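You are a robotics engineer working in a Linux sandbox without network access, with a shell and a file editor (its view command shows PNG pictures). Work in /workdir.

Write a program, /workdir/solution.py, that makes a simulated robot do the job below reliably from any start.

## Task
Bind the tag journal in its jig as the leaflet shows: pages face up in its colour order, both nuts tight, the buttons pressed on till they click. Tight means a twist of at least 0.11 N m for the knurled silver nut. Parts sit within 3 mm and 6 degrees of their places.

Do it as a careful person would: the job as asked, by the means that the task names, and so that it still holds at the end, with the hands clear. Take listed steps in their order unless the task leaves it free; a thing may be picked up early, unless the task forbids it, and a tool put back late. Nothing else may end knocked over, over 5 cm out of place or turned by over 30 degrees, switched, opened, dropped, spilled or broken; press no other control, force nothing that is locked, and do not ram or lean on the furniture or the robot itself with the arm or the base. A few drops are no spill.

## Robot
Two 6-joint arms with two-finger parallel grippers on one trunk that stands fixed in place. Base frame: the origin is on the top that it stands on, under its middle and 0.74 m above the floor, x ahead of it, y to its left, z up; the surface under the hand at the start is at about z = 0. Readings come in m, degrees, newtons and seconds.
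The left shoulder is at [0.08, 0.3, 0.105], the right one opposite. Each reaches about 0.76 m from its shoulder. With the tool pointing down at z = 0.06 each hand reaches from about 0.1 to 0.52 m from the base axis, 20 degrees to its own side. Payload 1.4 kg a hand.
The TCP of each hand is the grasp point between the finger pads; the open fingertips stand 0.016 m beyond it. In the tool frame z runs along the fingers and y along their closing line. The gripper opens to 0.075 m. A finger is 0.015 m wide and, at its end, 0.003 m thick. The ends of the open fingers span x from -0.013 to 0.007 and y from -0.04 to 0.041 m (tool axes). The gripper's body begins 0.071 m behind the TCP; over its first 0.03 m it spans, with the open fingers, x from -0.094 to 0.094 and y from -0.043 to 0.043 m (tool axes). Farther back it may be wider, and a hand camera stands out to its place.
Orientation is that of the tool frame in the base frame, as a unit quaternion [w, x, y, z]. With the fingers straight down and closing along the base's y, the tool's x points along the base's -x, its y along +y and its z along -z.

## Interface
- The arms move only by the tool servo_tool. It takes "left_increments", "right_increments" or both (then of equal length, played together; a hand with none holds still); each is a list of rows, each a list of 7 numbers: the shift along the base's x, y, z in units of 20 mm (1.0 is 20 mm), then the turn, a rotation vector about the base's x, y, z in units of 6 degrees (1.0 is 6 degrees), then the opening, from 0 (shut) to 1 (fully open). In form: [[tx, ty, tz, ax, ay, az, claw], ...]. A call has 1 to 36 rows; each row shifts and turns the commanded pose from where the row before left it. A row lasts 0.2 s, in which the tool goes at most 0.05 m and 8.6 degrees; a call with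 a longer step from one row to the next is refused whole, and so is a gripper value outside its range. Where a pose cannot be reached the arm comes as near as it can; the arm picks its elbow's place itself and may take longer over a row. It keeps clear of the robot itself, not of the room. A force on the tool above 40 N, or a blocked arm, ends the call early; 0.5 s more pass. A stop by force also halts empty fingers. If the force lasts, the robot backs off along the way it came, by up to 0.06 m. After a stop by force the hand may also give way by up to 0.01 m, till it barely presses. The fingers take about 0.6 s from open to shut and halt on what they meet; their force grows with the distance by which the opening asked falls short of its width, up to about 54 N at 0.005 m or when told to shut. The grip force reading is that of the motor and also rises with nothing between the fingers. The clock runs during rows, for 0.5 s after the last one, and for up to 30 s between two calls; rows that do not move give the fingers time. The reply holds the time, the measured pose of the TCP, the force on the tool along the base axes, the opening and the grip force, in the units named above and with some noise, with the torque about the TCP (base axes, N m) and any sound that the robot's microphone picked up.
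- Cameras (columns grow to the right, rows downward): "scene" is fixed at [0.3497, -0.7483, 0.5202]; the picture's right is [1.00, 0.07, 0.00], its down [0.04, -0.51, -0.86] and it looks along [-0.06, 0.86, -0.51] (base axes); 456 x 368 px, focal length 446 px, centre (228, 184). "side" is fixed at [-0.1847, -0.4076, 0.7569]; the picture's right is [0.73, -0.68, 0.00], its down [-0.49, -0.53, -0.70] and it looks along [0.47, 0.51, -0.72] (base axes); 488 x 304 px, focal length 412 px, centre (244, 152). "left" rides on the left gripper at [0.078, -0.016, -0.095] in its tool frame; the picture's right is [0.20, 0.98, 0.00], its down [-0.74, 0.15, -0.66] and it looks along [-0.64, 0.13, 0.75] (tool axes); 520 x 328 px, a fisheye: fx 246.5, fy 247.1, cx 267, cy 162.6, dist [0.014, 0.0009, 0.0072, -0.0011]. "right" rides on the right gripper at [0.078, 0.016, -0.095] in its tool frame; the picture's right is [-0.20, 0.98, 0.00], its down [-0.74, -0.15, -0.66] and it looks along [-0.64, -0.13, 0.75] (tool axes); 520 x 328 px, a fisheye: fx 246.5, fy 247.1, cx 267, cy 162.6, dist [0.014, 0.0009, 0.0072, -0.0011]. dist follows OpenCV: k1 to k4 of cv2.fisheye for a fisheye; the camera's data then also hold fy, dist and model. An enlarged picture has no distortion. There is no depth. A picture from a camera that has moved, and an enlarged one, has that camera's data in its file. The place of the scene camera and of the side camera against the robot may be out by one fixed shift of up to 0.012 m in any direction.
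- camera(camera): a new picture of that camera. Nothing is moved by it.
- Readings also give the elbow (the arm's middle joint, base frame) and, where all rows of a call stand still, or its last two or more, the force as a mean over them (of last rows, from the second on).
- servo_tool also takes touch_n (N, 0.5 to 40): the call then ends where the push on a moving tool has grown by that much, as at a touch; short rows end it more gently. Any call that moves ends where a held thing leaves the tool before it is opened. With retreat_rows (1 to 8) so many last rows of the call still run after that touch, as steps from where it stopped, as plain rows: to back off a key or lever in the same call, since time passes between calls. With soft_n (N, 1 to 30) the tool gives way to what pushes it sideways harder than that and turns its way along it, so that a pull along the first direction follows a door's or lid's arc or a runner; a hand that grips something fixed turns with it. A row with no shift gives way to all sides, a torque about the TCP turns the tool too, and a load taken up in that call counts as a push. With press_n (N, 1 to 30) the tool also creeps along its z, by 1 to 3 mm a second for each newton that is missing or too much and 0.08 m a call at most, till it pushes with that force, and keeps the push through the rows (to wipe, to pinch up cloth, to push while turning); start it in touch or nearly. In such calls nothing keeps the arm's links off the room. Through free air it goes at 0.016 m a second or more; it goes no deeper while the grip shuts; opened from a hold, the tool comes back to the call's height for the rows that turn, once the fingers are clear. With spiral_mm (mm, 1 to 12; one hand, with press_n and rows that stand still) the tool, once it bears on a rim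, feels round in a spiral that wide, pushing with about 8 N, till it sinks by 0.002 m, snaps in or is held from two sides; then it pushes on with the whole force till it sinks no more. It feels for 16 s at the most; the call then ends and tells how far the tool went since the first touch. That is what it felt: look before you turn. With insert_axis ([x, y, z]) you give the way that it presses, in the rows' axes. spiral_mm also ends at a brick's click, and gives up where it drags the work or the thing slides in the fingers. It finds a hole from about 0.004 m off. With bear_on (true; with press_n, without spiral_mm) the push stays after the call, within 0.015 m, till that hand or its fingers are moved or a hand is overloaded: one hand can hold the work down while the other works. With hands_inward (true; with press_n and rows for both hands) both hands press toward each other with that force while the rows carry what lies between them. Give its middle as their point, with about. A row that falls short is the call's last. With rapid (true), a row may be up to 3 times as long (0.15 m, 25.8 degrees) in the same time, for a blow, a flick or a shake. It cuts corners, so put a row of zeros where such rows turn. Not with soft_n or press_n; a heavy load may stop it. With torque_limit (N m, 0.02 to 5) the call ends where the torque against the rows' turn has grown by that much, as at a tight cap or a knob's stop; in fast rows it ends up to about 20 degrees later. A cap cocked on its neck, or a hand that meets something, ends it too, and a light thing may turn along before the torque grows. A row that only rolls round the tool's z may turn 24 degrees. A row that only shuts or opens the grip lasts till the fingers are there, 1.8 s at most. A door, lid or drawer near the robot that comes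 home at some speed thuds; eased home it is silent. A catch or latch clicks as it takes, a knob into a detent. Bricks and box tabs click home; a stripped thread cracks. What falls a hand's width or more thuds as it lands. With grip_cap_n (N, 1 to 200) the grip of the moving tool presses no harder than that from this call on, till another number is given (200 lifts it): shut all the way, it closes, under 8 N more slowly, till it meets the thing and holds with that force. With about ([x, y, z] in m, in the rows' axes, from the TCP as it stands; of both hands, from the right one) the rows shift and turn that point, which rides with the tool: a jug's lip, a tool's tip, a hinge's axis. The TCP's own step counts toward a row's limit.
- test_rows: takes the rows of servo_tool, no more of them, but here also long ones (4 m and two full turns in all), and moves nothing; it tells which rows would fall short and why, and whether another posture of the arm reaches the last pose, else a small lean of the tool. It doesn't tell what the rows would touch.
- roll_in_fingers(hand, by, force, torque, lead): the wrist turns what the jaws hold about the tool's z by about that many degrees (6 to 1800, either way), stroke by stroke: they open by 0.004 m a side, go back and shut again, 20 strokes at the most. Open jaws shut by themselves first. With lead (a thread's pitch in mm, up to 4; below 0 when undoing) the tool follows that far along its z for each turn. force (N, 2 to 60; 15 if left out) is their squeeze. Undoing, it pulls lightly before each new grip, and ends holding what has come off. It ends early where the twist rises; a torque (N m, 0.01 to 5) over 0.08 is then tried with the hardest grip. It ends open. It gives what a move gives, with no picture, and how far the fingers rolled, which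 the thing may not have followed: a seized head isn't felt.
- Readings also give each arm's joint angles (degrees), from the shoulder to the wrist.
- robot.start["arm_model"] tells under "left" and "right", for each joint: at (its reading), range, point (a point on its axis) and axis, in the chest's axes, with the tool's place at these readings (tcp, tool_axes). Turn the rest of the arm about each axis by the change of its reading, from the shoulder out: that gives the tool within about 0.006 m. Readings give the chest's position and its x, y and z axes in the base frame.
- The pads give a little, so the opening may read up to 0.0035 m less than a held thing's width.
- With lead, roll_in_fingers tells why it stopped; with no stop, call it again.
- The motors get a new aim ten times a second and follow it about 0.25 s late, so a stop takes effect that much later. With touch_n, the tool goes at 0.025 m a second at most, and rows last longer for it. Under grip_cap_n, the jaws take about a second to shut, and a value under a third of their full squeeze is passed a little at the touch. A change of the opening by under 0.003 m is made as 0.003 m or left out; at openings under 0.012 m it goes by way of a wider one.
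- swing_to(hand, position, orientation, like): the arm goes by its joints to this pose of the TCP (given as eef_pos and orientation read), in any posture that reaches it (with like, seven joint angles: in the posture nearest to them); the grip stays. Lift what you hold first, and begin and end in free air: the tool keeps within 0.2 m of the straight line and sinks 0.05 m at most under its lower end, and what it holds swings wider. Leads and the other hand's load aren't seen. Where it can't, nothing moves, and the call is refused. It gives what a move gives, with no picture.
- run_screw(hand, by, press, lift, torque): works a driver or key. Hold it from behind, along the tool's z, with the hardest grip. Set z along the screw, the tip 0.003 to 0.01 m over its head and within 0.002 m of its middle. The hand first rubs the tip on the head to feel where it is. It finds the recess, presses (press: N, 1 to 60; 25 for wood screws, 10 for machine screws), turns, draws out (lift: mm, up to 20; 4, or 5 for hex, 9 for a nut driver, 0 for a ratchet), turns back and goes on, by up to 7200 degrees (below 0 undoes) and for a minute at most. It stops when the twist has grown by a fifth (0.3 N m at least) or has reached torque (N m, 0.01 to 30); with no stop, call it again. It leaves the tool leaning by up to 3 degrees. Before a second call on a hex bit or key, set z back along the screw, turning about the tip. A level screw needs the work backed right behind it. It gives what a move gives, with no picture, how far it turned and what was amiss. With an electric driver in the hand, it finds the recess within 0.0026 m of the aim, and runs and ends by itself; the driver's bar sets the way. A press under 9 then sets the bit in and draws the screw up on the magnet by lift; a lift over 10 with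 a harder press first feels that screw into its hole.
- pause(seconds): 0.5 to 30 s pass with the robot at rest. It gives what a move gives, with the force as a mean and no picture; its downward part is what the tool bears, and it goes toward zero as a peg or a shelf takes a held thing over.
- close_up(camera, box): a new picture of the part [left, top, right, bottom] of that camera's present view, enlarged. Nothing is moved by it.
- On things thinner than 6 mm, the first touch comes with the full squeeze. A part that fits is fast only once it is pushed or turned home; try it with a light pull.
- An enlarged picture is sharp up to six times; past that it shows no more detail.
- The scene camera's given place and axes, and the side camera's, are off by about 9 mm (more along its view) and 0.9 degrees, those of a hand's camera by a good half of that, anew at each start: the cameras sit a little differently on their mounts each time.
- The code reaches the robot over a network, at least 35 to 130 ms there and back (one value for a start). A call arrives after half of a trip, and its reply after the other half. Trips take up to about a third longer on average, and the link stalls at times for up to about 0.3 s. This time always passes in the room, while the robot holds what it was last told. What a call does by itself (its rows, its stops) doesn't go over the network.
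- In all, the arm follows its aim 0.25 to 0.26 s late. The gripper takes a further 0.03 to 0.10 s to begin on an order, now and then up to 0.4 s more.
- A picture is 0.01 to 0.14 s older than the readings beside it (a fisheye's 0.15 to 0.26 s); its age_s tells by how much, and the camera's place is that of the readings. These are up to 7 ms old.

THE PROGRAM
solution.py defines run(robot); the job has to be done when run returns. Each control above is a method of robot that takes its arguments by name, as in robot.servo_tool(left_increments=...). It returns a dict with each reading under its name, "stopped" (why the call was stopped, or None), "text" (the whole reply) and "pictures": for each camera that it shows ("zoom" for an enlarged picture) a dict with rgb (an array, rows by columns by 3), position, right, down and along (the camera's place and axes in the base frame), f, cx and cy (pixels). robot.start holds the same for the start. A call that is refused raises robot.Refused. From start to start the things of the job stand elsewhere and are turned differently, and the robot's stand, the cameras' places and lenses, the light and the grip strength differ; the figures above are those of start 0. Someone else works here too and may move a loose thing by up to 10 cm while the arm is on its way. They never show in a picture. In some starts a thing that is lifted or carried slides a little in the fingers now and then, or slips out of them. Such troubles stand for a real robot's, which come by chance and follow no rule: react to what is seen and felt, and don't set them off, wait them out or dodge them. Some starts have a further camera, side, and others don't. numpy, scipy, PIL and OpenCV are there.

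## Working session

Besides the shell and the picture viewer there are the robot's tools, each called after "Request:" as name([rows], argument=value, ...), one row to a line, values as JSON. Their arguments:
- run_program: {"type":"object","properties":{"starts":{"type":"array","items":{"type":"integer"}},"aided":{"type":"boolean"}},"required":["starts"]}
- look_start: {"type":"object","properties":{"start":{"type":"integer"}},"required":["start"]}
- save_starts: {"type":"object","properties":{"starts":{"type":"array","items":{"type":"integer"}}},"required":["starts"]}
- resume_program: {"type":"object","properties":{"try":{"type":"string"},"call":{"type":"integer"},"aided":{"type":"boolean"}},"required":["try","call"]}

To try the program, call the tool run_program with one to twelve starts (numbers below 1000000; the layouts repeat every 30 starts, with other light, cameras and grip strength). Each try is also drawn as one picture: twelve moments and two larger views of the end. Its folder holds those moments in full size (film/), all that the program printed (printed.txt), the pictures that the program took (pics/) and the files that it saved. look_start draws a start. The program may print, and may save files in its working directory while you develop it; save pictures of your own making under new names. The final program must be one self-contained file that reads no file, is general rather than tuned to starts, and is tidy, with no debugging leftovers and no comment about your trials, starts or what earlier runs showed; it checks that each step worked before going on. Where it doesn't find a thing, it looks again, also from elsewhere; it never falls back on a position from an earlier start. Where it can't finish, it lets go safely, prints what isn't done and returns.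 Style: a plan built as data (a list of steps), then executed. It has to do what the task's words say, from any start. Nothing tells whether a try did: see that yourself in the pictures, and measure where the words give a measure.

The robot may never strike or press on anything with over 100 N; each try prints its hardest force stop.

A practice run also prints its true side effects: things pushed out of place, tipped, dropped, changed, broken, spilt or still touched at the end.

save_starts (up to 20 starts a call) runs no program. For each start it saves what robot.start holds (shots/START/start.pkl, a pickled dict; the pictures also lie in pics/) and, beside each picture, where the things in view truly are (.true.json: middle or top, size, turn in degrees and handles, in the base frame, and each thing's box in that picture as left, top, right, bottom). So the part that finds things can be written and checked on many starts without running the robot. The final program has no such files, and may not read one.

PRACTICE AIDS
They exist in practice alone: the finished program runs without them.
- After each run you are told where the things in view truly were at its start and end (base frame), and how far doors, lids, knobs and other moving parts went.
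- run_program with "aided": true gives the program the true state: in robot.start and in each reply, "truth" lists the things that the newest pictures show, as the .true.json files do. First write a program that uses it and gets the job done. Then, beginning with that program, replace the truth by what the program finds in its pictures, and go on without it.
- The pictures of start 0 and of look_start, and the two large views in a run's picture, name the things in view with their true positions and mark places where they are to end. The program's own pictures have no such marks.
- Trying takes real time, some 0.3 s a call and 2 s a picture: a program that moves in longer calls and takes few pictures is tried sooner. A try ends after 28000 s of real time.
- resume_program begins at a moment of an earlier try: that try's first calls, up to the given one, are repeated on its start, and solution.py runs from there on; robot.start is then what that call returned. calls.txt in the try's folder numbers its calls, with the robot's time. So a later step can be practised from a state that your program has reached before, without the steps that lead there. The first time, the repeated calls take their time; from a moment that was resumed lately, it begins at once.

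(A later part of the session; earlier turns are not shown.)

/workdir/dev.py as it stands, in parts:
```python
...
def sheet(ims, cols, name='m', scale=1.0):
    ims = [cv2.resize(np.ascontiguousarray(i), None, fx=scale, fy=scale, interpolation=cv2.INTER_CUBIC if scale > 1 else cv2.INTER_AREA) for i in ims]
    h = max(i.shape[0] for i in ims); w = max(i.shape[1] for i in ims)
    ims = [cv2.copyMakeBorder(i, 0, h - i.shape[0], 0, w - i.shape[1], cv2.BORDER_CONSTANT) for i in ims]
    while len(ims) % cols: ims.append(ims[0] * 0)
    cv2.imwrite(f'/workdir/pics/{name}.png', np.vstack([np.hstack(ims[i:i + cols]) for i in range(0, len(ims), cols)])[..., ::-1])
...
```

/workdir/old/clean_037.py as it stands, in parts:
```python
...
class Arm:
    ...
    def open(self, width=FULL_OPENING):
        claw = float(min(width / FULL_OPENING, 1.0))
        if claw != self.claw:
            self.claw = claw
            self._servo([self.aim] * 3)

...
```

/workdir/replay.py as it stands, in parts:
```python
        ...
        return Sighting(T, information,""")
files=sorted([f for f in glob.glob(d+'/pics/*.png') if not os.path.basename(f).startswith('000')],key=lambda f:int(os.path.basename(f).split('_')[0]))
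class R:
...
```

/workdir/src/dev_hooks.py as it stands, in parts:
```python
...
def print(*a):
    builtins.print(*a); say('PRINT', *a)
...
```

Request:
run_program(starts=[211,212,213,214,215,216,217,218,219,220,221,222], aided=false)

```text
start 211: the program ran to its end; ended at 1676 s after 906 calls; force stops 0; side effects: none; picture: runs/037_start211/film.png
truly, at the start (base frame, m): black tag page middle [0.243, 0.095, 0.02], turned -90.0 degrees; brown spacer strip middle [0.233, -0.02, 0.019], turned -90.0 degrees; pink tag page middle [0.338, -0.395, 0.02], turned -90.0 degrees; brown spacer strip middle [0.233, -0.076, 0.019], turned -90.0 degrees; cream tag page middle [0.433, -0.055, 0.02], turned -90.0 degrees; brown spacer strip middle [0.233, -0.132, 0.019], turned -90.0 degrees; teal tag page middle [0.338, 0.095, 0.02], turned -90.0 degrees; brown spacer strip middle [0.233, -0.188, 0.019], turned -90.0 degrees; yellow tag page middle [0.338, -0.055, 0.02], turned -90.0 degrees; brown spacer strip middle [0.233, -0.244, 0.019], turned -90.0 degrees; purple tag page middle [0.433, 0.095, 0.02], turned -90.0 degrees; brown spacer strip middle [0.233, -0.3, 0.019], turned -90.0 degrees; red front cover middle [0.433, -0.395, 0.022], turned -90.0 degrees; brass binding bar middle [0.233, -0.38, 0.019], turned -90.0 degrees; knurled silver nut middle [0.254, -0.571, 0.015], turned -171.0 degrees; knurled silver nut middle [0.177, -0.56, 0.007], turned -93.0 degrees
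truly, at the end (base frame, m): black tag page middle [0.348, -0.22, 0.016], turned -90.0 degrees; brown spacer strip middle [0.348, -0.167, 0.017], turned -90.0 degrees; pink tag page middle [0.347, -0.221, 0.021], turned -91.0 degrees; brown spacer strip middle [0.349, -0.167, 0.022], turned -91.0 degrees; cream tag page middle [0.347, -0.221, 0.027], turned -91.0 degrees; brown spacer strip middle [0.348, -0.167, 0.027], turned -91.0 degrees; teal tag page middle [0.349, -0.221, 0.032], turned -90.0 degrees; brown spacer strip middle [0.349, -0.167, 0.033], turned -91.0 degrees; yellow tag page middle [0.349, -0.221, 0.037], turned -90.0 degrees; brown spacer strip middle [0.349, -0.167, 0.038], turned -90.0 degrees; purple tag page middle [0.349, -0.221, 0.043], turned -90.0 degrees; brown spacer strip middle [0.348, -0.167, 0.043], turned -91.0 degrees; red front cover middle [0.347, -0.219, 0.05], turned -91.0 degrees; brass binding bar middle [0.348, -0.166, 0.05], turned 89.0 degrees; knurled silver nut middle [0.367, -0.167, 0.057], turned -55.0 degrees; knurled silver nut middle [0.331, -0.166, 0.057], turned 133.0 degrees
The journal is bound.

start 212: the program ran to its end; ended at 1538 s after 841 calls; force stops 0; side effects: none; picture: runs/037_start212/film.png
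truly, at the start (base frame, m): black tag page middle [0.243, 0.245, 0.02], turned -90.0 degrees; brown spacer strip middle [0.233, 0.13, 0.019], turned -90.0 degrees; pink tag page middle [0.338, -0.245, 0.02], turned -90.0 degrees; brown spacer strip middle [0.233, 0.074, 0.019], turned -90.0 degrees; cream tag page middle [0.433, 0.095, 0.02], turned -90.0 degrees; brown spacer strip middle [0.233, 0.018, 0.019], turned -90.0 degrees; teal tag page middle [0.338, 0.245, 0.02], turned -90.0 degrees; brown spacer strip middle [0.233, -0.038, 0.019], turned -90.0 degrees; yellow tag page middle [0.338, 0.095, 0.02], turned -90.0 degrees; brown spacer strip middle [0.233, -0.094, 0.019], turned -90.0 degrees; purple tag page middle [0.433, 0.245, 0.02], turned -90.0 degrees; brown spacer strip middle [0.233, -0.15, 0.019], turned -90.0 degrees; red front cover middle [0.433, -0.245, 0.022], turned -90.0 degrees; brass binding bar middle [0.233, -0.23, 0.019], turned -90.0 degrees; knurled silver nut middle [0.164, -0.076, 0.006], turned -64.0 degrees; knurled silver nut middle [0.132, -0.256, 0.006], turned -108.0 degrees
truly, at the end (base frame, m): black tag page middle [0.347, -0.07, 0.016], turned -91.0 degrees; brown spacer strip middle [0.348, -0.016, 0.017], turned -91.0 degrees; pink tag page middle [0.348, -0.07, 0.021], turned -90.0 degrees; brown spacer strip middle [0.348, -0.017, 0.022], turned -90.0 degrees; cream tag page middle [0.349, -0.07, 0.027], turned -90.0 degrees; brown spacer strip middle [0.348, -0.017, 0.027], turned -90.0 degrees; teal tag page middle [0.348, -0.07, 0.032], turned -90.0 degrees; brown spacer strip middle [0.349, -0.017, 0.033], turned -90.0 degrees; yellow tag page middle [0.348, -0.07, 0.037], turned -91.0 degrees;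 brown spacer strip middle [0.349, -0.017, 0.038], turned -90.0 degrees; purple tag page middle [0.348, -0.07, 0.043], turned -91.0 degrees; brown spacer strip middle [0.348, -0.017, 0.043], turned -90.0 degrees; red front cover middle [0.348, -0.069, 0.05], turned -90.0 degrees; brass binding bar middle [0.348, -0.016, 0.05], turned -91.0 degrees; knurled silver nut middle [0.331, -0.016, 0.057], turned 37.0 degrees; knurled silver nut middle [0.366, -0.016, 0.057], turned 9.0 degrees
The journal is bound.

start 213: the program ran to its end; ended at 1594 s after 854 calls; force stops 0; side effects: none; picture: runs/037_start213/film.png
truly, at the start (base frame, m): black tag page middle [0.243, 0.195, 0.02], turned -90.0 degrees; brown spacer strip middle [0.233, 0.08, 0.019], turned -90.0 degrees; pink tag page middle [0.338, -0.295, 0.02], turned -90.0 degrees; brown spacer strip middle [0.233, 0.024, 0.019], turned -90.0 degrees; cream tag page middle [0.433, 0.045, 0.02], turned -90.0 degrees; brown spacer strip middle [0.233, -0.032, 0.019], turned -90.0 degrees; teal tag page middle [0.338, 0.195, 0.02], turned -90.0 degrees; brown spacer strip middle [0.233, -0.088, 0.019], turned -90.0 degrees; yellow tag page middle [0.338, 0.045, 0.02], turned -90.0 degrees; brown spacer strip middle [0.233, -0.144, 0.019], turned -90.0 degrees; purple tag page middle [0.433, 0.195, 0.02], turned -90.0 degrees; brown spacer strip middle [0.233, -0.2, 0.019], turned -90.0 degrees; red front cover middle [0.433, -0.295, 0.022], turned -90.0 degrees; brass binding bar middle [0.233, -0.28, 0.019], turned -90.0 degrees; knurled silver nut middle [0.165, -0.077, 0.006], turned 3.0 degrees; knurled silver nut middle [0.109, -0.183, 0.006], turned 52.0 degrees
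truly, at the end (base frame, m): black tag page middle [0.348, -0.121, 0.016], turned -91.0 degrees; brown spacer strip middle [0.349, -0.067, 0.017], turned -90.0 degrees; pink tag page middle [0.348, -0.121, 0.021], turned -90.0 degrees; brown spacer strip middle [0.348, -0.067, 0.022], turned -90.0 degrees; cream tag page middle [0.348, -0.12, 0.027], turned -91.0 degrees; brown spacer strip middle [0.349, -0.067, 0.027], turned -91.0 degrees; teal tag page middle [0.349, -0.121, 0.032], turned -90.0 degrees; brown spacer strip middle [0.349, -0.067, 0.033], turned -91.0 degrees; yellow tag page middle [0.348, -0.121, 0.037], turned -91.0 degrees; brown spacer strip middle [0.348, -0.067, 0.038], turned -91.0 degrees; purple tag page middle [0.348, -0.121, 0.043], turned -91.0 degrees; brown spacer strip middle [0.348, -0.067, 0.043], turned -90.0 degrees; red front cover middle [0.348, -0.119, 0.05], turned -91.0 degrees; brass binding bar middle [0.348, -0.066, 0.05], turned -91.0 degrees; knurled silver nut middle [0.33, -0.066, 0.057], turned 125.0 degrees; knurled silver nut middle [0.366, -0.067, 0.057], turned 167.0 degrees
The journal is bound.

start 214: the program ran to its end; ended at 1643 s after 907 calls; force stops 0; side effects: none; picture: runs/037_start214/film.png
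truly, at the start (base frame, m): black tag page middle [0.243, 0.295, 0.02], turned -90.0 degrees; brown spacer strip middle [0.233, 0.18, 0.019], turned -90.0 degrees; pink tag page middle [0.338, -0.195, 0.02], turned -90.0 degrees; brown spacer strip middle [0.233, 0.124, 0.019], turned -90.0 degrees; cream tag page middle [0.433, 0.145, 0.02], turned -90.0 degrees; brown spacer strip middle [0.233, 0.068, 0.019], turned -90.0 degrees; teal tag page middle [0.338, 0.295, 0.02], turned -90.0 degrees; brown spacer strip middle [0.233, 0.012, 0.019], turned -90.0 degrees; yellow tag page middle [0.338, 0.145, 0.02], turned -90.0 degrees; brown spacer strip middle [0.233, -0.044, 0.019], turned -90.0 degrees; purple tag page middle [0.433, 0.295, 0.02], turned -90.0 degrees; brown spacer strip middle [0.233, -0.1, 0.019], turned -90.0 degrees; red front cover middle [0.433, -0.195, 0.022], turned -90.0 degrees; brass binding bar middle [0.233, -0.18, 0.019], turned -90.0 degrees; knurled silver nut middle [0.284, -0.422, 0.007], turned 174.0 degrees; knurled silver nut middle [0.219, -0.362, 0.015], turned 78.0 degrees
truly, at the end (base frame, m): black tag page middle [0.349, -0.02, 0.016], turned -90.0 degrees; brown spacer strip middle [0.348, 0.034, 0.017], turned -90.0 degrees; pink tag page middle [0.349, -0.02, 0.021], turned -90.0 degrees; brown spacer strip middle [0.349, 0.034, 0.022], turned -90.0 degrees; cream tag page middle [0.349, -0.02, 0.027], turned -90.0 degrees; brown spacer strip middle [0.349, 0.033, 0.027], turned -90.0 degrees; teal tag page middle [0.349, -0.02, 0.032], turned -90.0 degrees; brown spacer strip middle [0.349, 0.033, 0.033], turned -91.0 degrees; yellow tag page middle [0.349, -0.02, 0.037], turned -91.0 degrees; brown spacer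 strip middle [0.349, 0.033, 0.038], turned -91.0 degrees; purple tag page middle [0.349, -0.02, 0.043], turned -91.0 degrees; brown spacer strip middle [0.349, 0.033, 0.043], turned -90.0 degrees; red front cover middle [0.348, -0.019, 0.05], turned -91.0 degrees; brass binding bar middle [0.348, 0.035, 0.05], turned -91.0 degrees; knurled silver nut middle [0.367, 0.034, 0.057], turned -150.0 degrees; knurled silver nut middle [0.331, 0.034, 0.057], turned 174.0 degrees
set on the second nut: no arm can bring the nut from where it lies
set on the second nut: no arm can bring the nut from where it lies
set on the second nut: no arm can bring the nut from where it lies
The journal is bound.

start 215: the program ran to its end; ended at 1558 s after 878 calls; force stops 0; side effects: none; picture: runs/037_start215/film.png
truly, at the start (base frame, m): black tag page middle [0.243, 0.295, 0.02], turned -90.0 degrees; brown spacer strip middle [0.233, 0.18, 0.019], turned -90.0 degrees; pink tag page middle [0.338, -0.195, 0.02], turned -90.0 degrees; brown spacer strip middle [0.233, 0.124, 0.019], turned -90.0 degrees; cream tag page middle [0.433, 0.145, 0.02], turned -90.0 degrees; brown spacer strip middle [0.233, 0.068, 0.019], turned -90.0 degrees; teal tag page middle [0.338, 0.295, 0.02], turned -90.0 degrees; brown spacer strip middle [0.233, 0.012, 0.019], turned -90.0 degrees; yellow tag page middle [0.338, 0.145, 0.02], turned -90.0 degrees; brown spacer strip middle [0.233, -0.044, 0.019], turned -90.0 degrees; purple tag page middle [0.433, 0.295, 0.02], turned -90.0 degrees; brown spacer strip middle [0.233, -0.1, 0.019], turned -90.0 degrees; red front cover middle [0.433, -0.195, 0.022], turned -90.0 degrees; brass binding bar middle [0.233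, -0.18, 0.019], turned -90.0 degrees; knurled silver nut middle [0.194, -0.262, 0.015], turned -115.0 degrees; knurled silver nut middle [0.267, -0.135, 0.015], turned 16.0 degrees
truly, at the end (base frame, m): black tag page middle [0.348, -0.02, 0.016], turned -90.0 degrees; brown spacer strip middle [0.348, 0.034, 0.017], turned -90.0 degrees; pink tag page middle [0.348, -0.021, 0.021], turned -90.0 degrees; brown spacer strip middle [0.349, 0.033, 0.022], turned -90.0 degrees; cream tag page middle [0.349, -0.02, 0.027], turned -90.0 degrees; brown spacer strip middle [0.348, 0.033, 0.027], turned -90.0 degrees; teal tag page middle [0.349, -0.02, 0.032], turned -90.0 degrees; brown spacer strip middle [0.349, 0.033, 0.033], turned -90.0 degrees; yellow tag page middle [0.348, -0.021, 0.037], turned -91.0 degrees; brown spacer strip middle [0.349, 0.033, 0.038], turned -91.0 degrees; purple tag page middle [0.349, -0.021, 0.043], turned -91.0 degrees; brown spacer strip middle [0.349, 0.033, 0.043], turned -91.0 degrees; red front cover middle [0.348, -0.019, 0.05], turned -91.0 degrees; brass binding bar middle [0.348, 0.034, 0.05], turned -91.0 degrees; knurled silver nut middle [0.367, 0.033, 0.057], turned 45.0 degrees; knurled silver nut middle [0.331, 0.034, 0.057], turned 38.0 degrees
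thread the pink page on the posts: the pink page slipped out of the fingers
The journal is bound.

start 216: the program ran to its end; ended at 1483 s after 842 calls; force stops 0; side effects: none; picture: runs/037_start216/film.png
truly, at the start (base frame, m): black tag page middle [0.243, 0.295, 0.02], turned -90.0 degrees; brown spacer strip middle [0.233, 0.18, 0.019], turned -90.0 degrees; pink tag page middle [0.338, -0.195, 0.02], turned -90.0 degrees; brown spacer strip middle [0.233, 0.124, 0.019], turned -90.0 degrees; cream tag page middle [0.433, 0.145, 0.02], turned -90.0 degrees; brown spacer strip middle [0.233, 0.068, 0.019], turned -90.0 degrees; teal tag page middle [0.338, 0.295, 0.02], turned -90.0 degrees; brown spacer strip middle [0.233, 0.012, 0.019], turned -90.0 degrees; yellow tag page middle [0.338, 0.145, 0.02], turned -90.0 degrees; brown spacer strip middle [0.233, -0.044, 0.019], turned -90.0 degrees; purple tag page middle [0.433, 0.295, 0.02], turned -90.0 degrees; brown spacer strip middle [0.233, -0.1, 0.019], turned -90.0 degrees; red front cover middle [0.433, -0.195, 0.022], turned -90.0 degrees; brass binding bar middle [0.233, -0.18, 0.019], turned -90.0 degrees; knurled silver nut middle [0.156, 0.065, 0.006], turned 22.0 degrees; knurled silver nut middle [0.286, -0.251, 0.015], turned -96.0 degrees
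truly, at the end (base frame, m): black tag page middle [0.348, -0.02, 0.016], turned -90.0 degrees; brown spacer strip middle [0.349, 0.033, 0.017], turned -89.0 degrees; pink tag page middle [0.348, -0.021, 0.021], turned -90.0 degrees; brown spacer strip middle [0.349, 0.033, 0.022], turned -90.0 degrees; cream tag page middle [0.349, -0.021, 0.027], turned -90.0 degrees; brown spacer strip middle [0.349, 0.033, 0.027], turned -90.0 degrees; teal tag page middle [0.349, -0.02, 0.032], turned -90.0 degrees; brown spacer strip middle [0.349, 0.033, 0.033], turned -90.0 degrees; yellow tag page middle [0.349, -0.021, 0.037], turned -90.0 degrees; brown spacer strip middle [0.349, 0.032, 0.038], turned -90.0 degrees; purple tag page middle [0.349, -0.021, 0.043], turned -90.0 degrees; brown spacer strip middle [0.349, 0.033, 0.043], turned -91.0 degrees; red front cover middle [0.348, -0.02, 0.05], turned -91.0 degrees; brass binding bar middle [0.348, 0.034, 0.05], turned -91.0 degrees; knurled silver nut middle [0.331, 0.033, 0.057], turned 83.0 degrees; knurled silver nut middle [0.367, 0.033, 0.057], turned 1.0 degrees
The journal is bound.

start 217: the program ran to its end; ended at 1664 s after 891 calls; force stops 0; side effects: none; picture: runs/037_start217/film.png
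truly, at the start (base frame, m): black tag page middle [0.243, 0.395, 0.02], turned -90.0 degrees; brown spacer strip middle [0.233, 0.28, 0.019], turned -90.0 degrees; pink tag page middle [0.338, -0.095, 0.02], turned -90.0 degrees; brown spacer strip middle [0.233, 0.224, 0.019], turned -90.0 degrees; cream tag page middle [0.433, 0.245, 0.02], turned -90.0 degrees; brown spacer strip middle [0.233, 0.168, 0.019], turned -90.0 degrees; teal tag page middle [0.338, 0.395, 0.02], turned -90.0 degrees; brown spacer strip middle [0.233, 0.112, 0.019], turned -90.0 degrees; yellow tag page middle [0.338, 0.245, 0.02], turned -90.0 degrees; brown spacer strip middle [0.233, 0.056, 0.019], turned -90.0 degrees; purple tag page middle [0.433, 0.395, 0.02], turned -90.0 degrees; brown spacer strip middle [0.233, 0.0, 0.019], turned -90.0 degrees; red front cover middle [0.433, -0.095, 0.022], turned -90.0 degrees; brass binding bar middle [0.233, -0.08, 0.019], turned -90.0 degrees; knurled silver nut middle [0.12, 0.095, 0.006], turned -107.0 degrees; knurled silver nut middle [0.173, -0.16, 0.006], turned 83.0 degrees
truly, at the end (base frame, m): black tag page middle [0.348, 0.08, 0.016], turned -90.0 degrees; brown spacer strip middle [0.349, 0.133, 0.017], turned -91.0 degrees; pink tag page middle [0.347, 0.08, 0.021], turned -91.0 degrees; brown spacer strip middle [0.349, 0.133, 0.022], turned -91.0 degrees; cream tag page middle [0.348, 0.08, 0.027], turned -91.0 degrees; brown spacer strip middle [0.348, 0.134, 0.027], turned -90.0 degrees; teal tag page middle [0.348, 0.08, 0.032], turned -91.0 degrees; brown spacer strip middle [0.349, 0.133, 0.033], turned -91.0 degrees; yellow tag page middle [0.349, 0.079, 0.037], turned -91.0 degrees; brown spacer strip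 middle [0.349, 0.133, 0.038], turned -91.0 degrees; purple tag page middle [0.348, 0.08, 0.043], turned -91.0 degrees; brown spacer strip middle [0.349, 0.133, 0.043], turned -89.0 degrees; red front cover middle [0.348, 0.08, 0.05], turned -90.0 degrees; brass binding bar middle [0.348, 0.134, 0.05], turned -91.0 degrees; knurled silver nut middle [0.331, 0.134, 0.058], turned 135.0 degrees; knurled silver nut middle [0.367, 0.133, 0.058], turned 12.0 degrees
The journal is bound.

start 218: the program ran to its end; ended at 1630 s after 886 calls; force stops 0; side effects: none; picture: runs/037_start218/film.png
truly, at the start (base frame, m): black tag page middle [0.243, 0.295, 0.02], turned -90.0 degrees; brown spacer strip middle [0.233, 0.18, 0.019], turned -90.0 degrees; pink tag page middle [0.338, -0.195, 0.02], turned -90.0 degrees; brown spacer strip middle [0.233, 0.124, 0.019], turned -90.0 degrees; cream tag page middle [0.433, 0.145, 0.02], turned -90.0 degrees; brown spacer strip middle [0.233, 0.068, 0.019], turned -90.0 degrees; teal tag page middle [0.338, 0.295, 0.02], turned -90.0 degrees; brown spacer strip middle [0.233, 0.012, 0.019], turned -90.0 degrees; yellow tag page middle [0.338, 0.145, 0.02], turned -90.0 degrees; brown spacer strip middle [0.233, -0.044, 0.019], turned -90.0 degrees; purple tag page middle [0.433, 0.295, 0.02], turned -90.0 degrees; brown spacer strip middle [0.233, -0.1, 0.019], turned -90.0 degrees; red front cover middle [0.433, -0.195, 0.022], turned -90.0 degrees; brass binding bar middle [0.233, -0.18, 0.019], turned -90.0 degrees; knurled silver nut middle [0.286, -0.125, 0.015], turned -175.0 degrees; knurled silver nut middle [0.218, -0.368, 0.015], turned 150.0 degrees
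truly, at the end (base frame, m): black tag page middle [0.347, -0.02, 0.016], turned -91.0 degrees; brown spacer strip middle [0.348, 0.033, 0.017], turned -91.0 degrees; pink tag page middle [0.349, -0.02, 0.021], turned -90.0 degrees; brown spacer strip middle [0.349, 0.033, 0.022], turned -90.0 degrees; cream tag page middle [0.349, -0.021, 0.027], turned -90.0 degrees; brown spacer strip middle [0.349, 0.033, 0.027], turned -90.0 degrees; teal tag page middle [0.349, -0.021, 0.032], turned -89.0 degrees; brown spacer strip middle [0.349, 0.032, 0.033], turned -90.0 degrees; yellow tag page middle [0.349, -0.021, 0.037], turned -90.0 degrees; brown spacer strip middle [0.349, 0.032, 0.038], turned -90.0 degrees; purple tag page middle [0.349, -0.021, 0.043], turned -90.0 degrees; brown spacer strip middle [0.349, 0.033, 0.043], turned -90.0 degrees; red front cover middle [0.348, -0.02, 0.05], turned -90.0 degrees; brass binding bar middle [0.348, 0.034, 0.05], turned -91.0 degrees; knurled silver nut middle [0.331, 0.033, 0.057], turned -94.0 degrees; large cream button middle [0.348, -0.059, 0.055], turned 75.0 degrees
thread the yellow page on the posts: the yellow page slipped out of the fingers
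The journal is bound.

start 219: the program ran to its end; ended at 1609 s after 887 calls; force stops 0; side effects: none; picture: runs/037_start219/film.png
truly, at the start (base frame, m): black tag page middle [0.243, 0.395, 0.02], turned -90.0 degrees; brown spacer strip middle [0.233, 0.28, 0.019], turned -90.0 degrees; pink tag page middle [0.338, -0.095, 0.02], turned -90.0 degrees; brown spacer strip middle [0.233, 0.224, 0.019], turned -90.0 degrees; cream tag page middle [0.433, 0.245, 0.02], turned -90.0 degrees; brown spacer strip middle [0.233, 0.168, 0.019], turned -90.0 degrees; teal tag page middle [0.338, 0.395, 0.02], turned -90.0 degrees; brown spacer strip middle [0.233, 0.112, 0.019], turned -90.0 degrees; yellow tag page middle [0.338, 0.245, 0.02], turned -90.0 degrees; brown spacer strip middle [0.233, 0.056, 0.019], turned -90.0 degrees; purple tag page middle [0.433, 0.395, 0.02], turned -90.0 degrees; brown spacer strip middle [0.233, 0.0, 0.019], turned -90.0 degrees; red front cover middle [0.433, -0.095, 0.022], turned -90.0 degrees; brass binding bar middle [0.233, -0.08, 0.019], turned -90.0 degrees; knurled silver nut middle [0.148, 0.034, 0.006], turned -101.0 degrees; knurled silver nut middle [0.299, -0.267, 0.015], turned -180.0 degrees
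truly, at the end (base frame, m): black tag page middle [0.348, 0.08, 0.016], turned -90.0 degrees; brown spacer strip middle [0.348, 0.134, 0.017], turned -91.0 degrees; pink tag page middle [0.347, 0.08, 0.021], turned -91.0 degrees; cream tag page middle [0.347, 0.08, 0.027], turned -91.0 degrees; teal tag page middle [0.348, 0.08, 0.032], turned -91.0 degrees; brown spacer strip middle [0.348, 0.133, 0.033], turned -91.0 degrees; yellow tag page middle [0.348, 0.08, 0.037], turned -91.0 degrees; brown spacer strip middle [0.348, 0.133, 0.038], turned -89.0 degrees; purple tag page middle [0.348, 0.08, 0.043], turned -90.0 degrees; brown spacer strip middle [0.348, 0.133, 0.043], turned -91.0 degrees; red front cover middle [0.348, 0.08, 0.05], turned -90.0 degrees; brass binding bar middle [0.348, 0.134, 0.05], turned -91.0 degrees; knurled silver nut middle [0.33, 0.134, 0.057], turned -50.0 degrees; knurled silver nut middle [0.366, 0.133, 0.057], turned 166.0 degrees; large cream button middle [0.348, 0.042, 0.055], turned -45.0 degrees; small teal button middle [0.348, 0.079, 0.054], turned -151.0 degrees
The journal is bound.

start 220: the program ran to its end; ended at 1640 s after 882 calls; force stops 0; side effects: none; picture: runs/037_start220/film.png
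truly, at the start (base frame, m): black tag page middle [0.243, 0.195, 0.02], turned -90.0 degrees; brown spacer strip middle [0.233, 0.08, 0.019], turned -90.0 degrees; pink tag page middle [0.338, -0.295, 0.02], turned -90.0 degrees; brown spacer strip middle [0.233, 0.024, 0.019], turned -90.0 degrees; cream tag page middle [0.433, 0.045, 0.02], turned -90.0 degrees; brown spacer strip middle [0.233, -0.032, 0.019], turned -90.0 degrees; teal tag page middle [0.338, 0.195, 0.02], turned -90.0 degrees; brown spacer strip middle [0.233, -0.088, 0.019], turned -90.0 degrees; yellow tag page middle [0.338, 0.045, 0.02], turned -90.0 degrees; brown spacer strip middle [0.233, -0.144, 0.019], turned -90.0 degrees; purple tag page middle [0.433, 0.195, 0.02], turned -90.0 degrees; brown spacer strip middle [0.233, -0.2, 0.019], turned -90.0 degrees; red front cover middle [0.433, -0.295, 0.022], turned -90.0 degrees; brass binding bar middle [0.233, -0.28, 0.019], turned -90.0 degrees; knurled silver nut middle [0.272, -0.406, 0.015], turned -125.0 degrees; knurled silver nut middle [0.256, -0.456, 0.015], turned -164.0 degrees
truly, at the end (base frame, m): black tag page middle [0.348, -0.12, 0.016], turned -91.0 degrees; brown spacer strip middle [0.349, -0.067, 0.017], turned -91.0 degrees; pink tag page middle [0.348, -0.12, 0.021], turned -90.0 degrees; brown spacer strip middle [0.349, -0.067, 0.022], turned -90.0 degrees; cream tag page middle [0.348, -0.121, 0.027], turned -90.0 degrees; brown spacer strip middle [0.349, -0.067, 0.027], turned -90.0 degrees; teal tag page middle [0.348, -0.12, 0.032], turned -91.0 degrees; brown spacer strip middle [0.348, -0.067, 0.033], turned -90.0 degrees; yellow tag page middle [0.348, -0.121, 0.037], turned -90.0 degrees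; brown spacer strip middle [0.349, -0.067, 0.038], turned -90.0 degrees; purple tag page middle [0.349, -0.12, 0.043], turned -90.0 degrees; brown spacer strip middle [0.348, -0.067, 0.043], turned -90.0 degrees; red front cover middle [0.348, -0.119, 0.05], turned -90.0 degrees; brass binding bar middle [0.348, -0.066, 0.05], turned 89.0 degrees; knurled silver nut middle [0.331, -0.066, 0.057], turned 147.0 degrees; large cream button middle [0.348, -0.158, 0.055], turned 44.0 degrees
thread the brass bar on the posts: the brass bar slipped out of the fingers
The journal is bound.

start 221: the program ran to its end; ended at 1642 s after 847 calls; force stops 0; side effects: none; picture: runs/037_start221/film.png
truly, at the start (base frame, m): black tag page middle [0.243, 0.195, 0.02], turned -90.0 degrees; brown spacer strip middle [0.233, 0.08, 0.019], turned -90.0 degrees; pink tag page middle [0.338, -0.295, 0.02], turned -90.0 degrees; brown spacer strip middle [0.233, 0.024, 0.019], turned -90.0 degrees; cream tag page middle [0.433, 0.045, 0.02], turned -90.0 degrees; brown spacer strip middle [0.233, -0.032, 0.019], turned -90.0 degrees; teal tag page middle [0.338, 0.195, 0.02], turned -90.0 degrees; brown spacer strip middle [0.233, -0.088, 0.019], turned -90.0 degrees; yellow tag page middle [0.338, 0.045, 0.02], turned -90.0 degrees; brown spacer strip middle [0.233, -0.144, 0.019], turned -90.0 degrees; purple tag page middle [0.433, 0.195, 0.02], turned -90.0 degrees; brown spacer strip middle [0.233, -0.2, 0.019], turned -90.0 degrees; red front cover middle [0.433, -0.295, 0.022], turned -90.0 degrees; brass binding bar middle [0.233, -0.28, 0.019], turned -90.0 degrees; knurled silver nut middle [0.168, -0.044, 0.006], turned -25.0 degrees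; knurled silver nut middle [0.251, -0.49, 0.015], turned 34.0 degrees
truly, at the end (base frame, m): black tag page middle [0.348, -0.12, 0.016], turned -90.0 degrees; brown spacer strip middle [0.349, -0.068, 0.017], turned -90.0 degrees; pink tag page middle [0.349, -0.121, 0.021], turned -90.0 degrees; brown spacer strip middle [0.349, -0.067, 0.022], turned -90.0 degrees; cream tag page middle [0.348, -0.121, 0.027], turned -90.0 degrees; brown spacer strip middle [0.348, -0.068, 0.027], turned -90.0 degrees; teal tag page middle [0.349, -0.121, 0.032], turned -90.0 degrees; brown spacer strip middle [0.349, -0.068, 0.033], turned -90.0 degrees; yellow tag page middle [0.348, -0.121, 0.037], turned -90.0 degrees; brown spacer strip middle [0.348, -0.068, 0.038], turned -90.0 degrees; purple tag page middle [0.348, -0.121, 0.043], turned -90.0 degrees; red front cover middle [0.348, -0.12, 0.05], turned -90.0 degrees; brass binding bar middle [0.348, -0.066, 0.05], turned -90.0 degrees; knurled silver nut middle [0.33, -0.067, 0.057], turned 137.0 degrees; knurled silver nut middle [0.366, -0.067, 0.057], turned -176.0 degrees; large cream button middle [0.348, -0.159, 0.055], turned 30.0 degrees
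The journal is bound.

start 222: the program ran to its end; ended at 1467 s after 834 calls; force stops 0; side effects: none; picture: runs/037_start222/film.png
truly, at the start (base frame, m): black tag page middle [0.243, 0.245, 0.02], turned -90.0 degrees; brown spacer strip middle [0.233, 0.13, 0.019], turned -90.0 degrees; pink tag page middle [0.338, -0.245, 0.02], turned -90.0 degrees; brown spacer strip middle [0.233, 0.074, 0.019], turned -90.0 degrees; cream tag page middle [0.433, 0.095, 0.02], turned -90.0 degrees; brown spacer strip middle [0.233, 0.018, 0.019], turned -90.0 degrees; teal tag page middle [0.338, 0.245, 0.02], turned -90.0 degrees; brown spacer strip middle [0.233, -0.038, 0.019], turned -90.0 degrees; yellow tag page middle [0.338, 0.095, 0.02], turned -90.0 degrees; brown spacer strip middle [0.233, -0.094, 0.019], turned -90.0 degrees; purple tag page middle [0.433, 0.245, 0.02], turned -90.0 degrees; brown spacer strip middle [0.233, -0.15, 0.019], turned -90.0 degrees; red front cover middle [0.433, -0.245, 0.022], turned -90.0 degrees; brass binding bar middle [0.233, -0.23, 0.019], turned -90.0 degrees; knurled silver nut middle [0.146, -0.164, 0.006], turned 141.0 degrees; knurled silver nut middle [0.257, -0.19, 0.015], turned -71.0 degrees
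truly, at the end (base frame, m): black tag page middle [0.348, -0.071, 0.016], turned -91.0 degrees; pink tag page middle [0.347, -0.071, 0.021], turned -91.0 degrees; brown spacer strip middle [0.348, -0.017, 0.022], turned -91.0 degrees; cream tag page middle [0.348, -0.071, 0.027], turned -90.0 degrees; brown spacer strip middle [0.348, -0.017, 0.027], turned -91.0 degrees; teal tag page middle [0.347, -0.07, 0.032], turned -91.0 degrees; brown spacer strip middle [0.348, -0.018, 0.033], turned -91.0 degrees; yellow tag page middle [0.347, -0.071, 0.037], turned -91.0 degrees; brown spacer strip middle [0.349, -0.018, 0.038], turned -90.0 degrees; purple tag page middle [0.348, -0.071, 0.043], turned -91.0 degrees; brown spacer strip middle [0.348, -0.017, 0.043], turned -90.0 degrees; red front cover middle [0.348, -0.07, 0.05], turned -90.0 degrees; brass binding bar middle [0.348, -0.016, 0.05], turned -91.0 degrees; knurled silver nut middle [0.331, -0.017, 0.057], turned 177.0 degrees; large cream button middle [0.348, -0.109, 0.055], turned 74.0 degrees; small teal button middle [0.348, -0.072, 0.054], turned 1.0 degrees
The journal is bound.
```

```bash
cd /workdir; ls runs/037_start211 runs/037_start211/film; python -c "
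from PIL import Image
print(Image.open('runs/037_start211/film.png').size)
import glob
for f in sorted(glob.glob('runs/037_start211/film/*')): print(f, Image.open(f).size)
"; ls runs/037_start211/pics | tail -5; tail -5 runs/037_start211/calls.txt
```

```text
runs/037_start211:
calls.txt
film
film.png
pics
printed.txt
solution.py

runs/037_start211/film:
00_0s.png
01_43s.png
02_102s.png
03_172s.png
04_280s.png
05_388s.png
06_597s.png
07_823s.png
08_1020s.png
09_1197s.png
10_1481s.png
11_1676s.png
(1280, 1000)
runs/037_start211/film/00_0s.png (640, 400)
runs/037_start211/film/01_43s.png (640, 400)
runs/037_start211/film/02_102s.png (640, 400)
runs/037_start211/film/03_172s.png (640, 400)
runs/037_start211/film/04_280s.png (640, 400)
runs/037_start211/film/05_388s.png (640, 400)
runs/037_start211/film/06_597s.png (640, 400)
runs/037_start211/film/07_823s.png (640, 400)
runs/037_start211/film/08_1020s.png (640, 400)
runs/037_start211/film/09_1197s.png (640, 400)
runs/037_start211/film/10_1481s.png (640, 400)
runs/037_start211/film/11_1676s.png (640, 400)
948_zoom.png
950_zoom.json
950_zoom.png
952_zoom.json
952_zoom.png
902 1667.4 s servo_tool
903 1669.4 s servo_tool
904 1670.7 s servo_tool
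905 1675.1 s servo_tool
906 1676.5 s servo_tool
```

View /workdir/runs/037_start214/film.png

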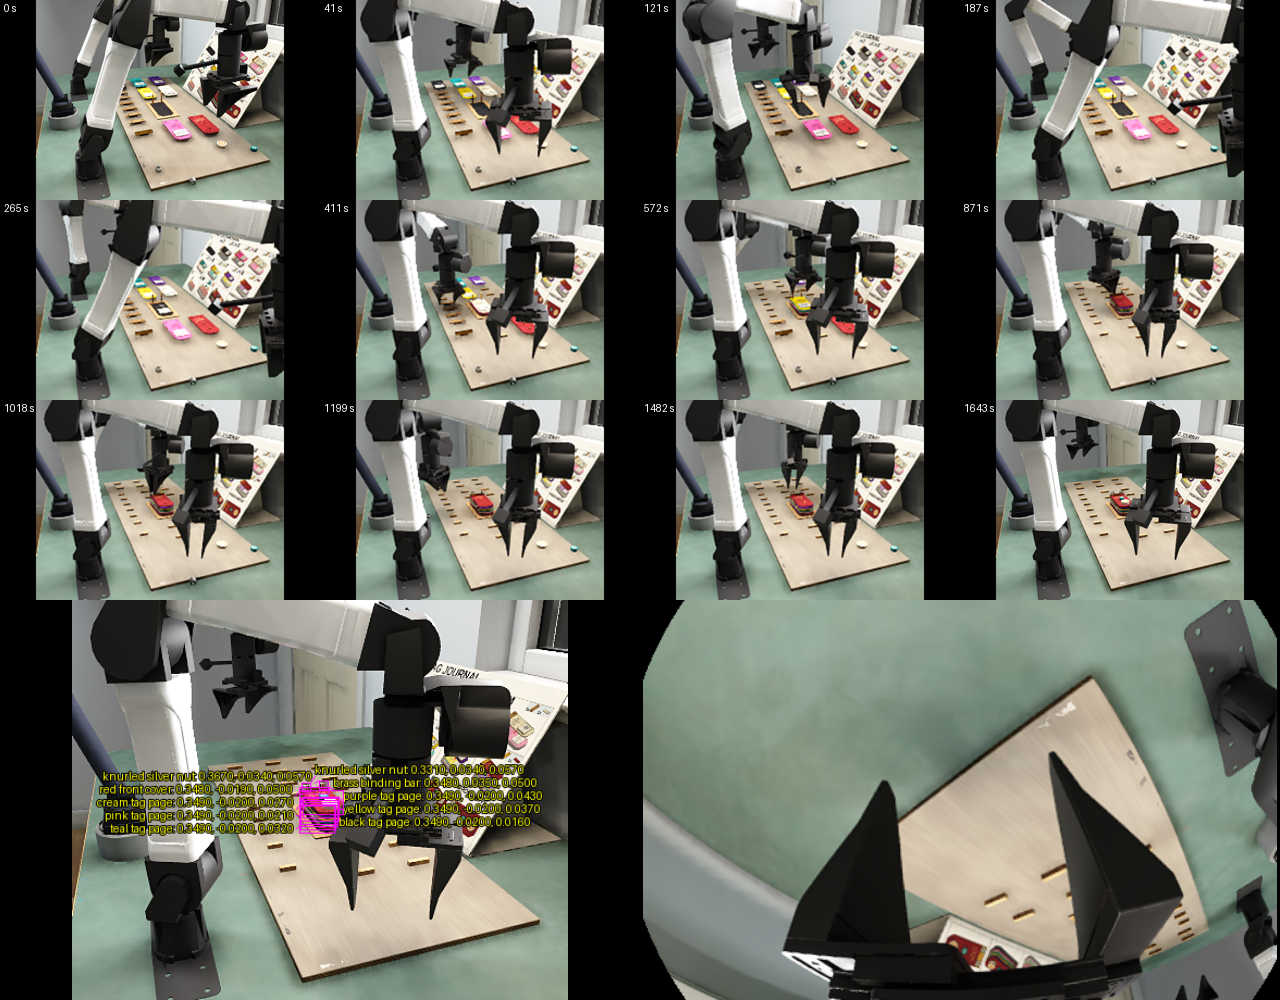

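```bash
cd /workdir && cat > ends.py <<'E'
# dev: ends.py RUN -> pics/m.png: last zoom and an enlarged last film frame of each try
import sys,glob,re,cv2,numpy as np
tiles=[]
for d in sorted(glob.glob(f'runs/{sys.argv[1]}_start*'),key=lambda d:int(d.split('start')[1])):
    z=sorted(glob.glob(d+'/pics/*_zoom.png'),key=lambda f:int(f.split('/')[-1].split('_')[0]))
    f=cv2.imread(sorted(glob.glob(d+'/film/*.png'))[-1]); f0=cv2.imread(sorted(glob.glob(d+'/film/*.png'))[0])
    hsv=cv2.cvtColor(f,cv2.COLOR_BGR2HSV).astype(int)
    red=(((hsv[...,0]<6)|(hsv[...,0]>172))&(hsv[...,1]>150)&(hsv[...,2]>50)&(np.abs(f.astype(int)-f0).sum(2)>60)).astype(np.float32)
    y,x=np.unravel_index(cv2.GaussianBlur(red,(0,0),9).argmax(),red.shape)
    c=cv2.resize(cv2.getRectSubPix(f,(90,90),(float(x),float(y))),(260,260),interpolation=cv2.INTER_CUBIC)
    a=cv2.imread(z[-4]); s=260/max(a.shape[:2]); a=cv2.resize(a,None,fx=s,fy=s,interpolation=cv2.INTER_AREA)
    t=np.zeros((260,520,3),np.uint8); t[:,:260]=c; t[:a.shape[0],260:260+a.shape[1]]=a
    cv2.putText(t,d.split('start')[1],(4,18),0,.6,(0,255,255),2); tiles.append(t)
while len(tiles)%3: tiles.append(0*tiles[0])
cv2.imwrite('pics/m.png',np.vstack([np.hstack(tiles[i:i+3]) for i in range(0,len(tiles),3)]))
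E
python ends.py 037
```

```text
(no output)
```

View /workdir/pics/m.png

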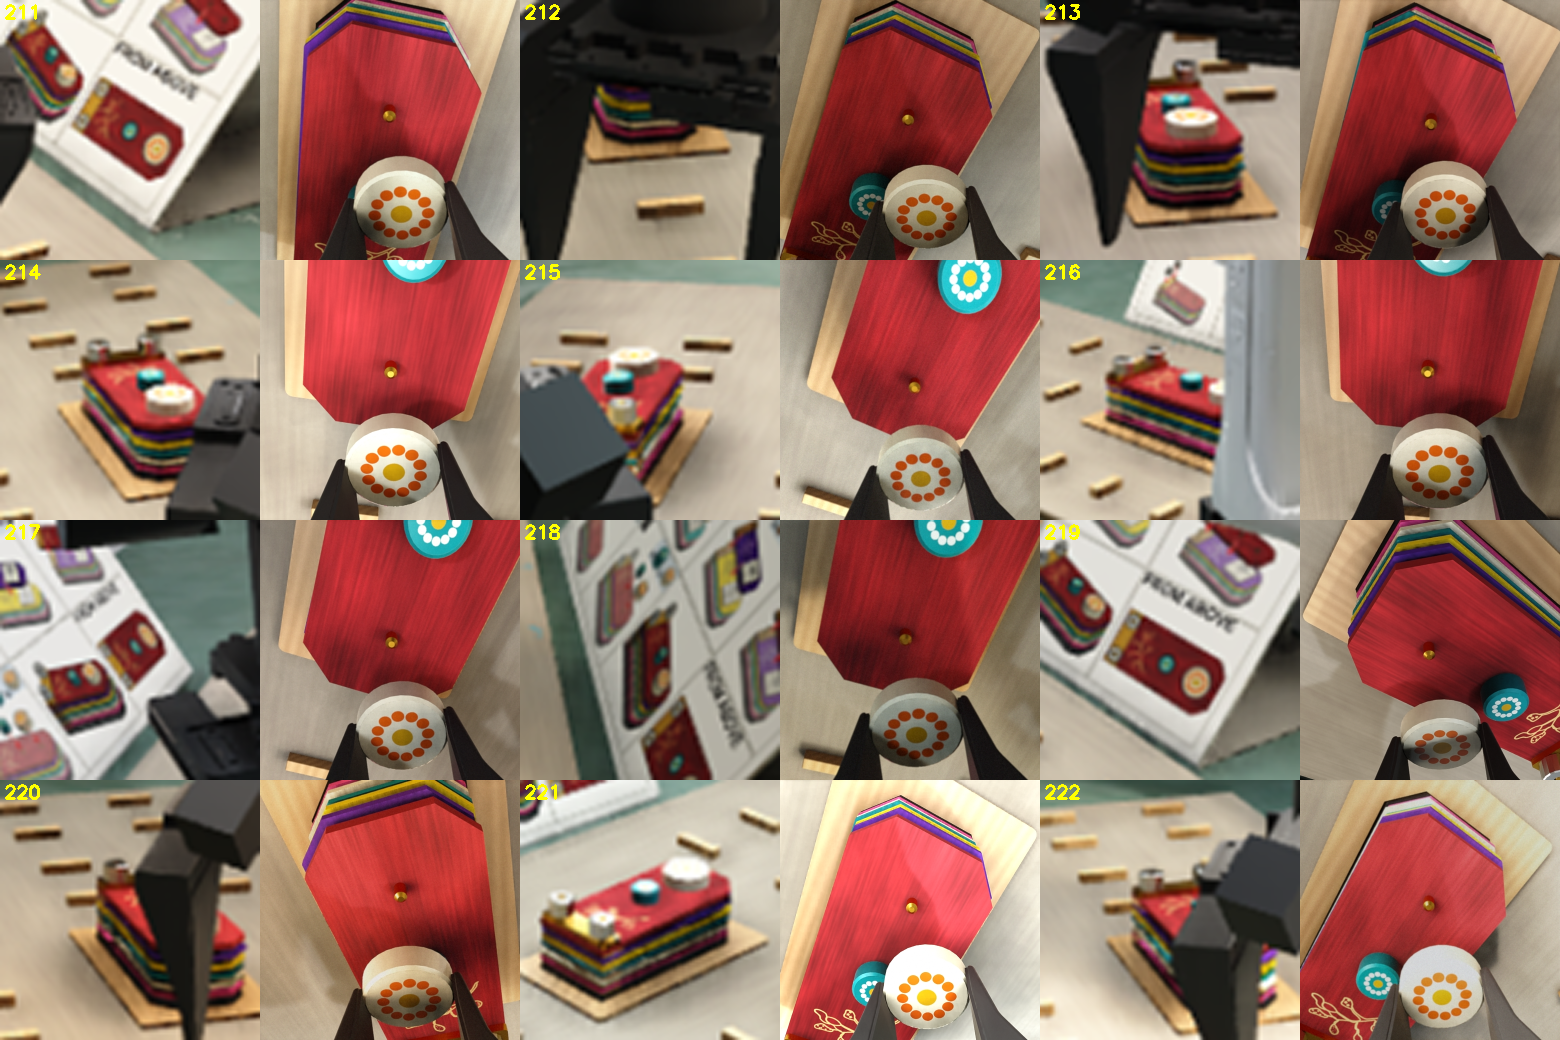

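```bash
cd /workdir && cat src/test_small.py; cat runs/037_start214/printed.txt; awk '{d=$2-p; p=$2; if (d>9) print $0, "gap", d}' runs/037_start214/calls.txt | tail -30; ls runs/037_start214/pics | grep -v json | grep -v zoom | tail -22 | tr '\n' ' '
```

```text
def _small(robot):
    b = Binder(robot); B = b.bench
    def fetch(b, name, seat):
        arm = b._fetch(name, B.jig.pose @ pose(seat), 20 * MM); th = arm.held
        c, T = b.planner.placing(arm, th, inverse(th.local), B.jig.pose @ pose(seat), 16 * MM)
        say('FETCHED', name, c, round(slant(inverse(th.local))))
        b._put_down(arm, b.planner.rests(th))
        (th if th in B.things else b.scout.find(name)).fitted = True
    def tour(b):
        for arm, place in itertools.product(B.arms[::-1], FURTHER_LOOKS):
            B.make_way_for(arm)
            with suppress(Trouble): arm.travel(lookout(arm, *place))
            arm.open()
    for st in [PLAN[0]] + [Step('fetch ' + n, fetch, [n, s]) for n, s in (('nut', (0, .018, .044)), ('nut', (0, -.018, .044)), ('teal button', (-.056, 0, .037)), ('cream button', (-.093, 0, .037)))] + [Step('tour', tour), LAST_STEP]:
        if not b.achieves(st): print('FAILED', st.title); b.achieves(Step('free', Binder.free_hands))
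def run(robot): dev_run(robot, _small)
set on the second nut: no arm can bring the nut from where it lies
set on the second nut: no arm can bring the nut from where it lies
set on the second nut: no arm can bring the nut from where it lies
The journal is bound.
12 41.1 s servo_tool gap 10
19 52.5 s servo_tool gap 9.1
26 65.0 s servo_tool gap 10.7
32 79.2 s servo_tool gap 12.5
46 130.6 s servo_tool gap 9.2
55 153.1 s servo_tool gap 10.6
618 1067.6 s servo_tool gap 9.6
219_left.png 251_left.png 283_left.png 312_left.png 342_left.png 371_left.png 401_left.png 431_left.png 473_right.png 506_right.png 537_right.png 545_right.png 549_right.png 686_right.png 694_right.png 699_right.png 705_right.png 710_right.png 714_right.png 737_left.png 898_right.png 929_right.png 
```

```bash
cd /workdir && cat > sheet.py <<'E'
# dev: sheet.py RUNDIR lo hi -> pics/m.png (pictures of a clean run)
import sys,glob,cv2,numpy as np
fs=sorted(glob.glob(sys.argv[1]+'/pics/*.png'),key=lambda f:int(f.split('/')[-1].split('_')[0]))
fs=[f for f in fs if int(sys.argv[2])<=int(f.split('/')[-1].split('_')[0])<=int(sys.argv[3])]
S=int(sys.argv[4]) if len(sys.argv)>4 else 260; n=1560//S; tiles=[]
for f in fs:
    a=cv2.imread(f); s=S/max(a.shape[:2]); a=cv2.resize(a,None,fx=s,fy=s,interpolation=cv2.INTER_AREA)
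    t=np.zeros((S,S,3),np.uint8); t[:a.shape[0],:a.shape[1]]=a; cv2.putText(t,f.split('/')[-1][:-4],(4,16),0,.5,(0,255,255),1); tiles.append(t)
while len(tiles)%n: tiles.append(0*tiles[0])
cv2.imwrite('pics/m.png',np.vstack([np.hstack(tiles[i:i+n]) for i in range(0,len(tiles),n)]))
E
python sheet.py runs/037_start214 684 735
```

```text
(no output)
```

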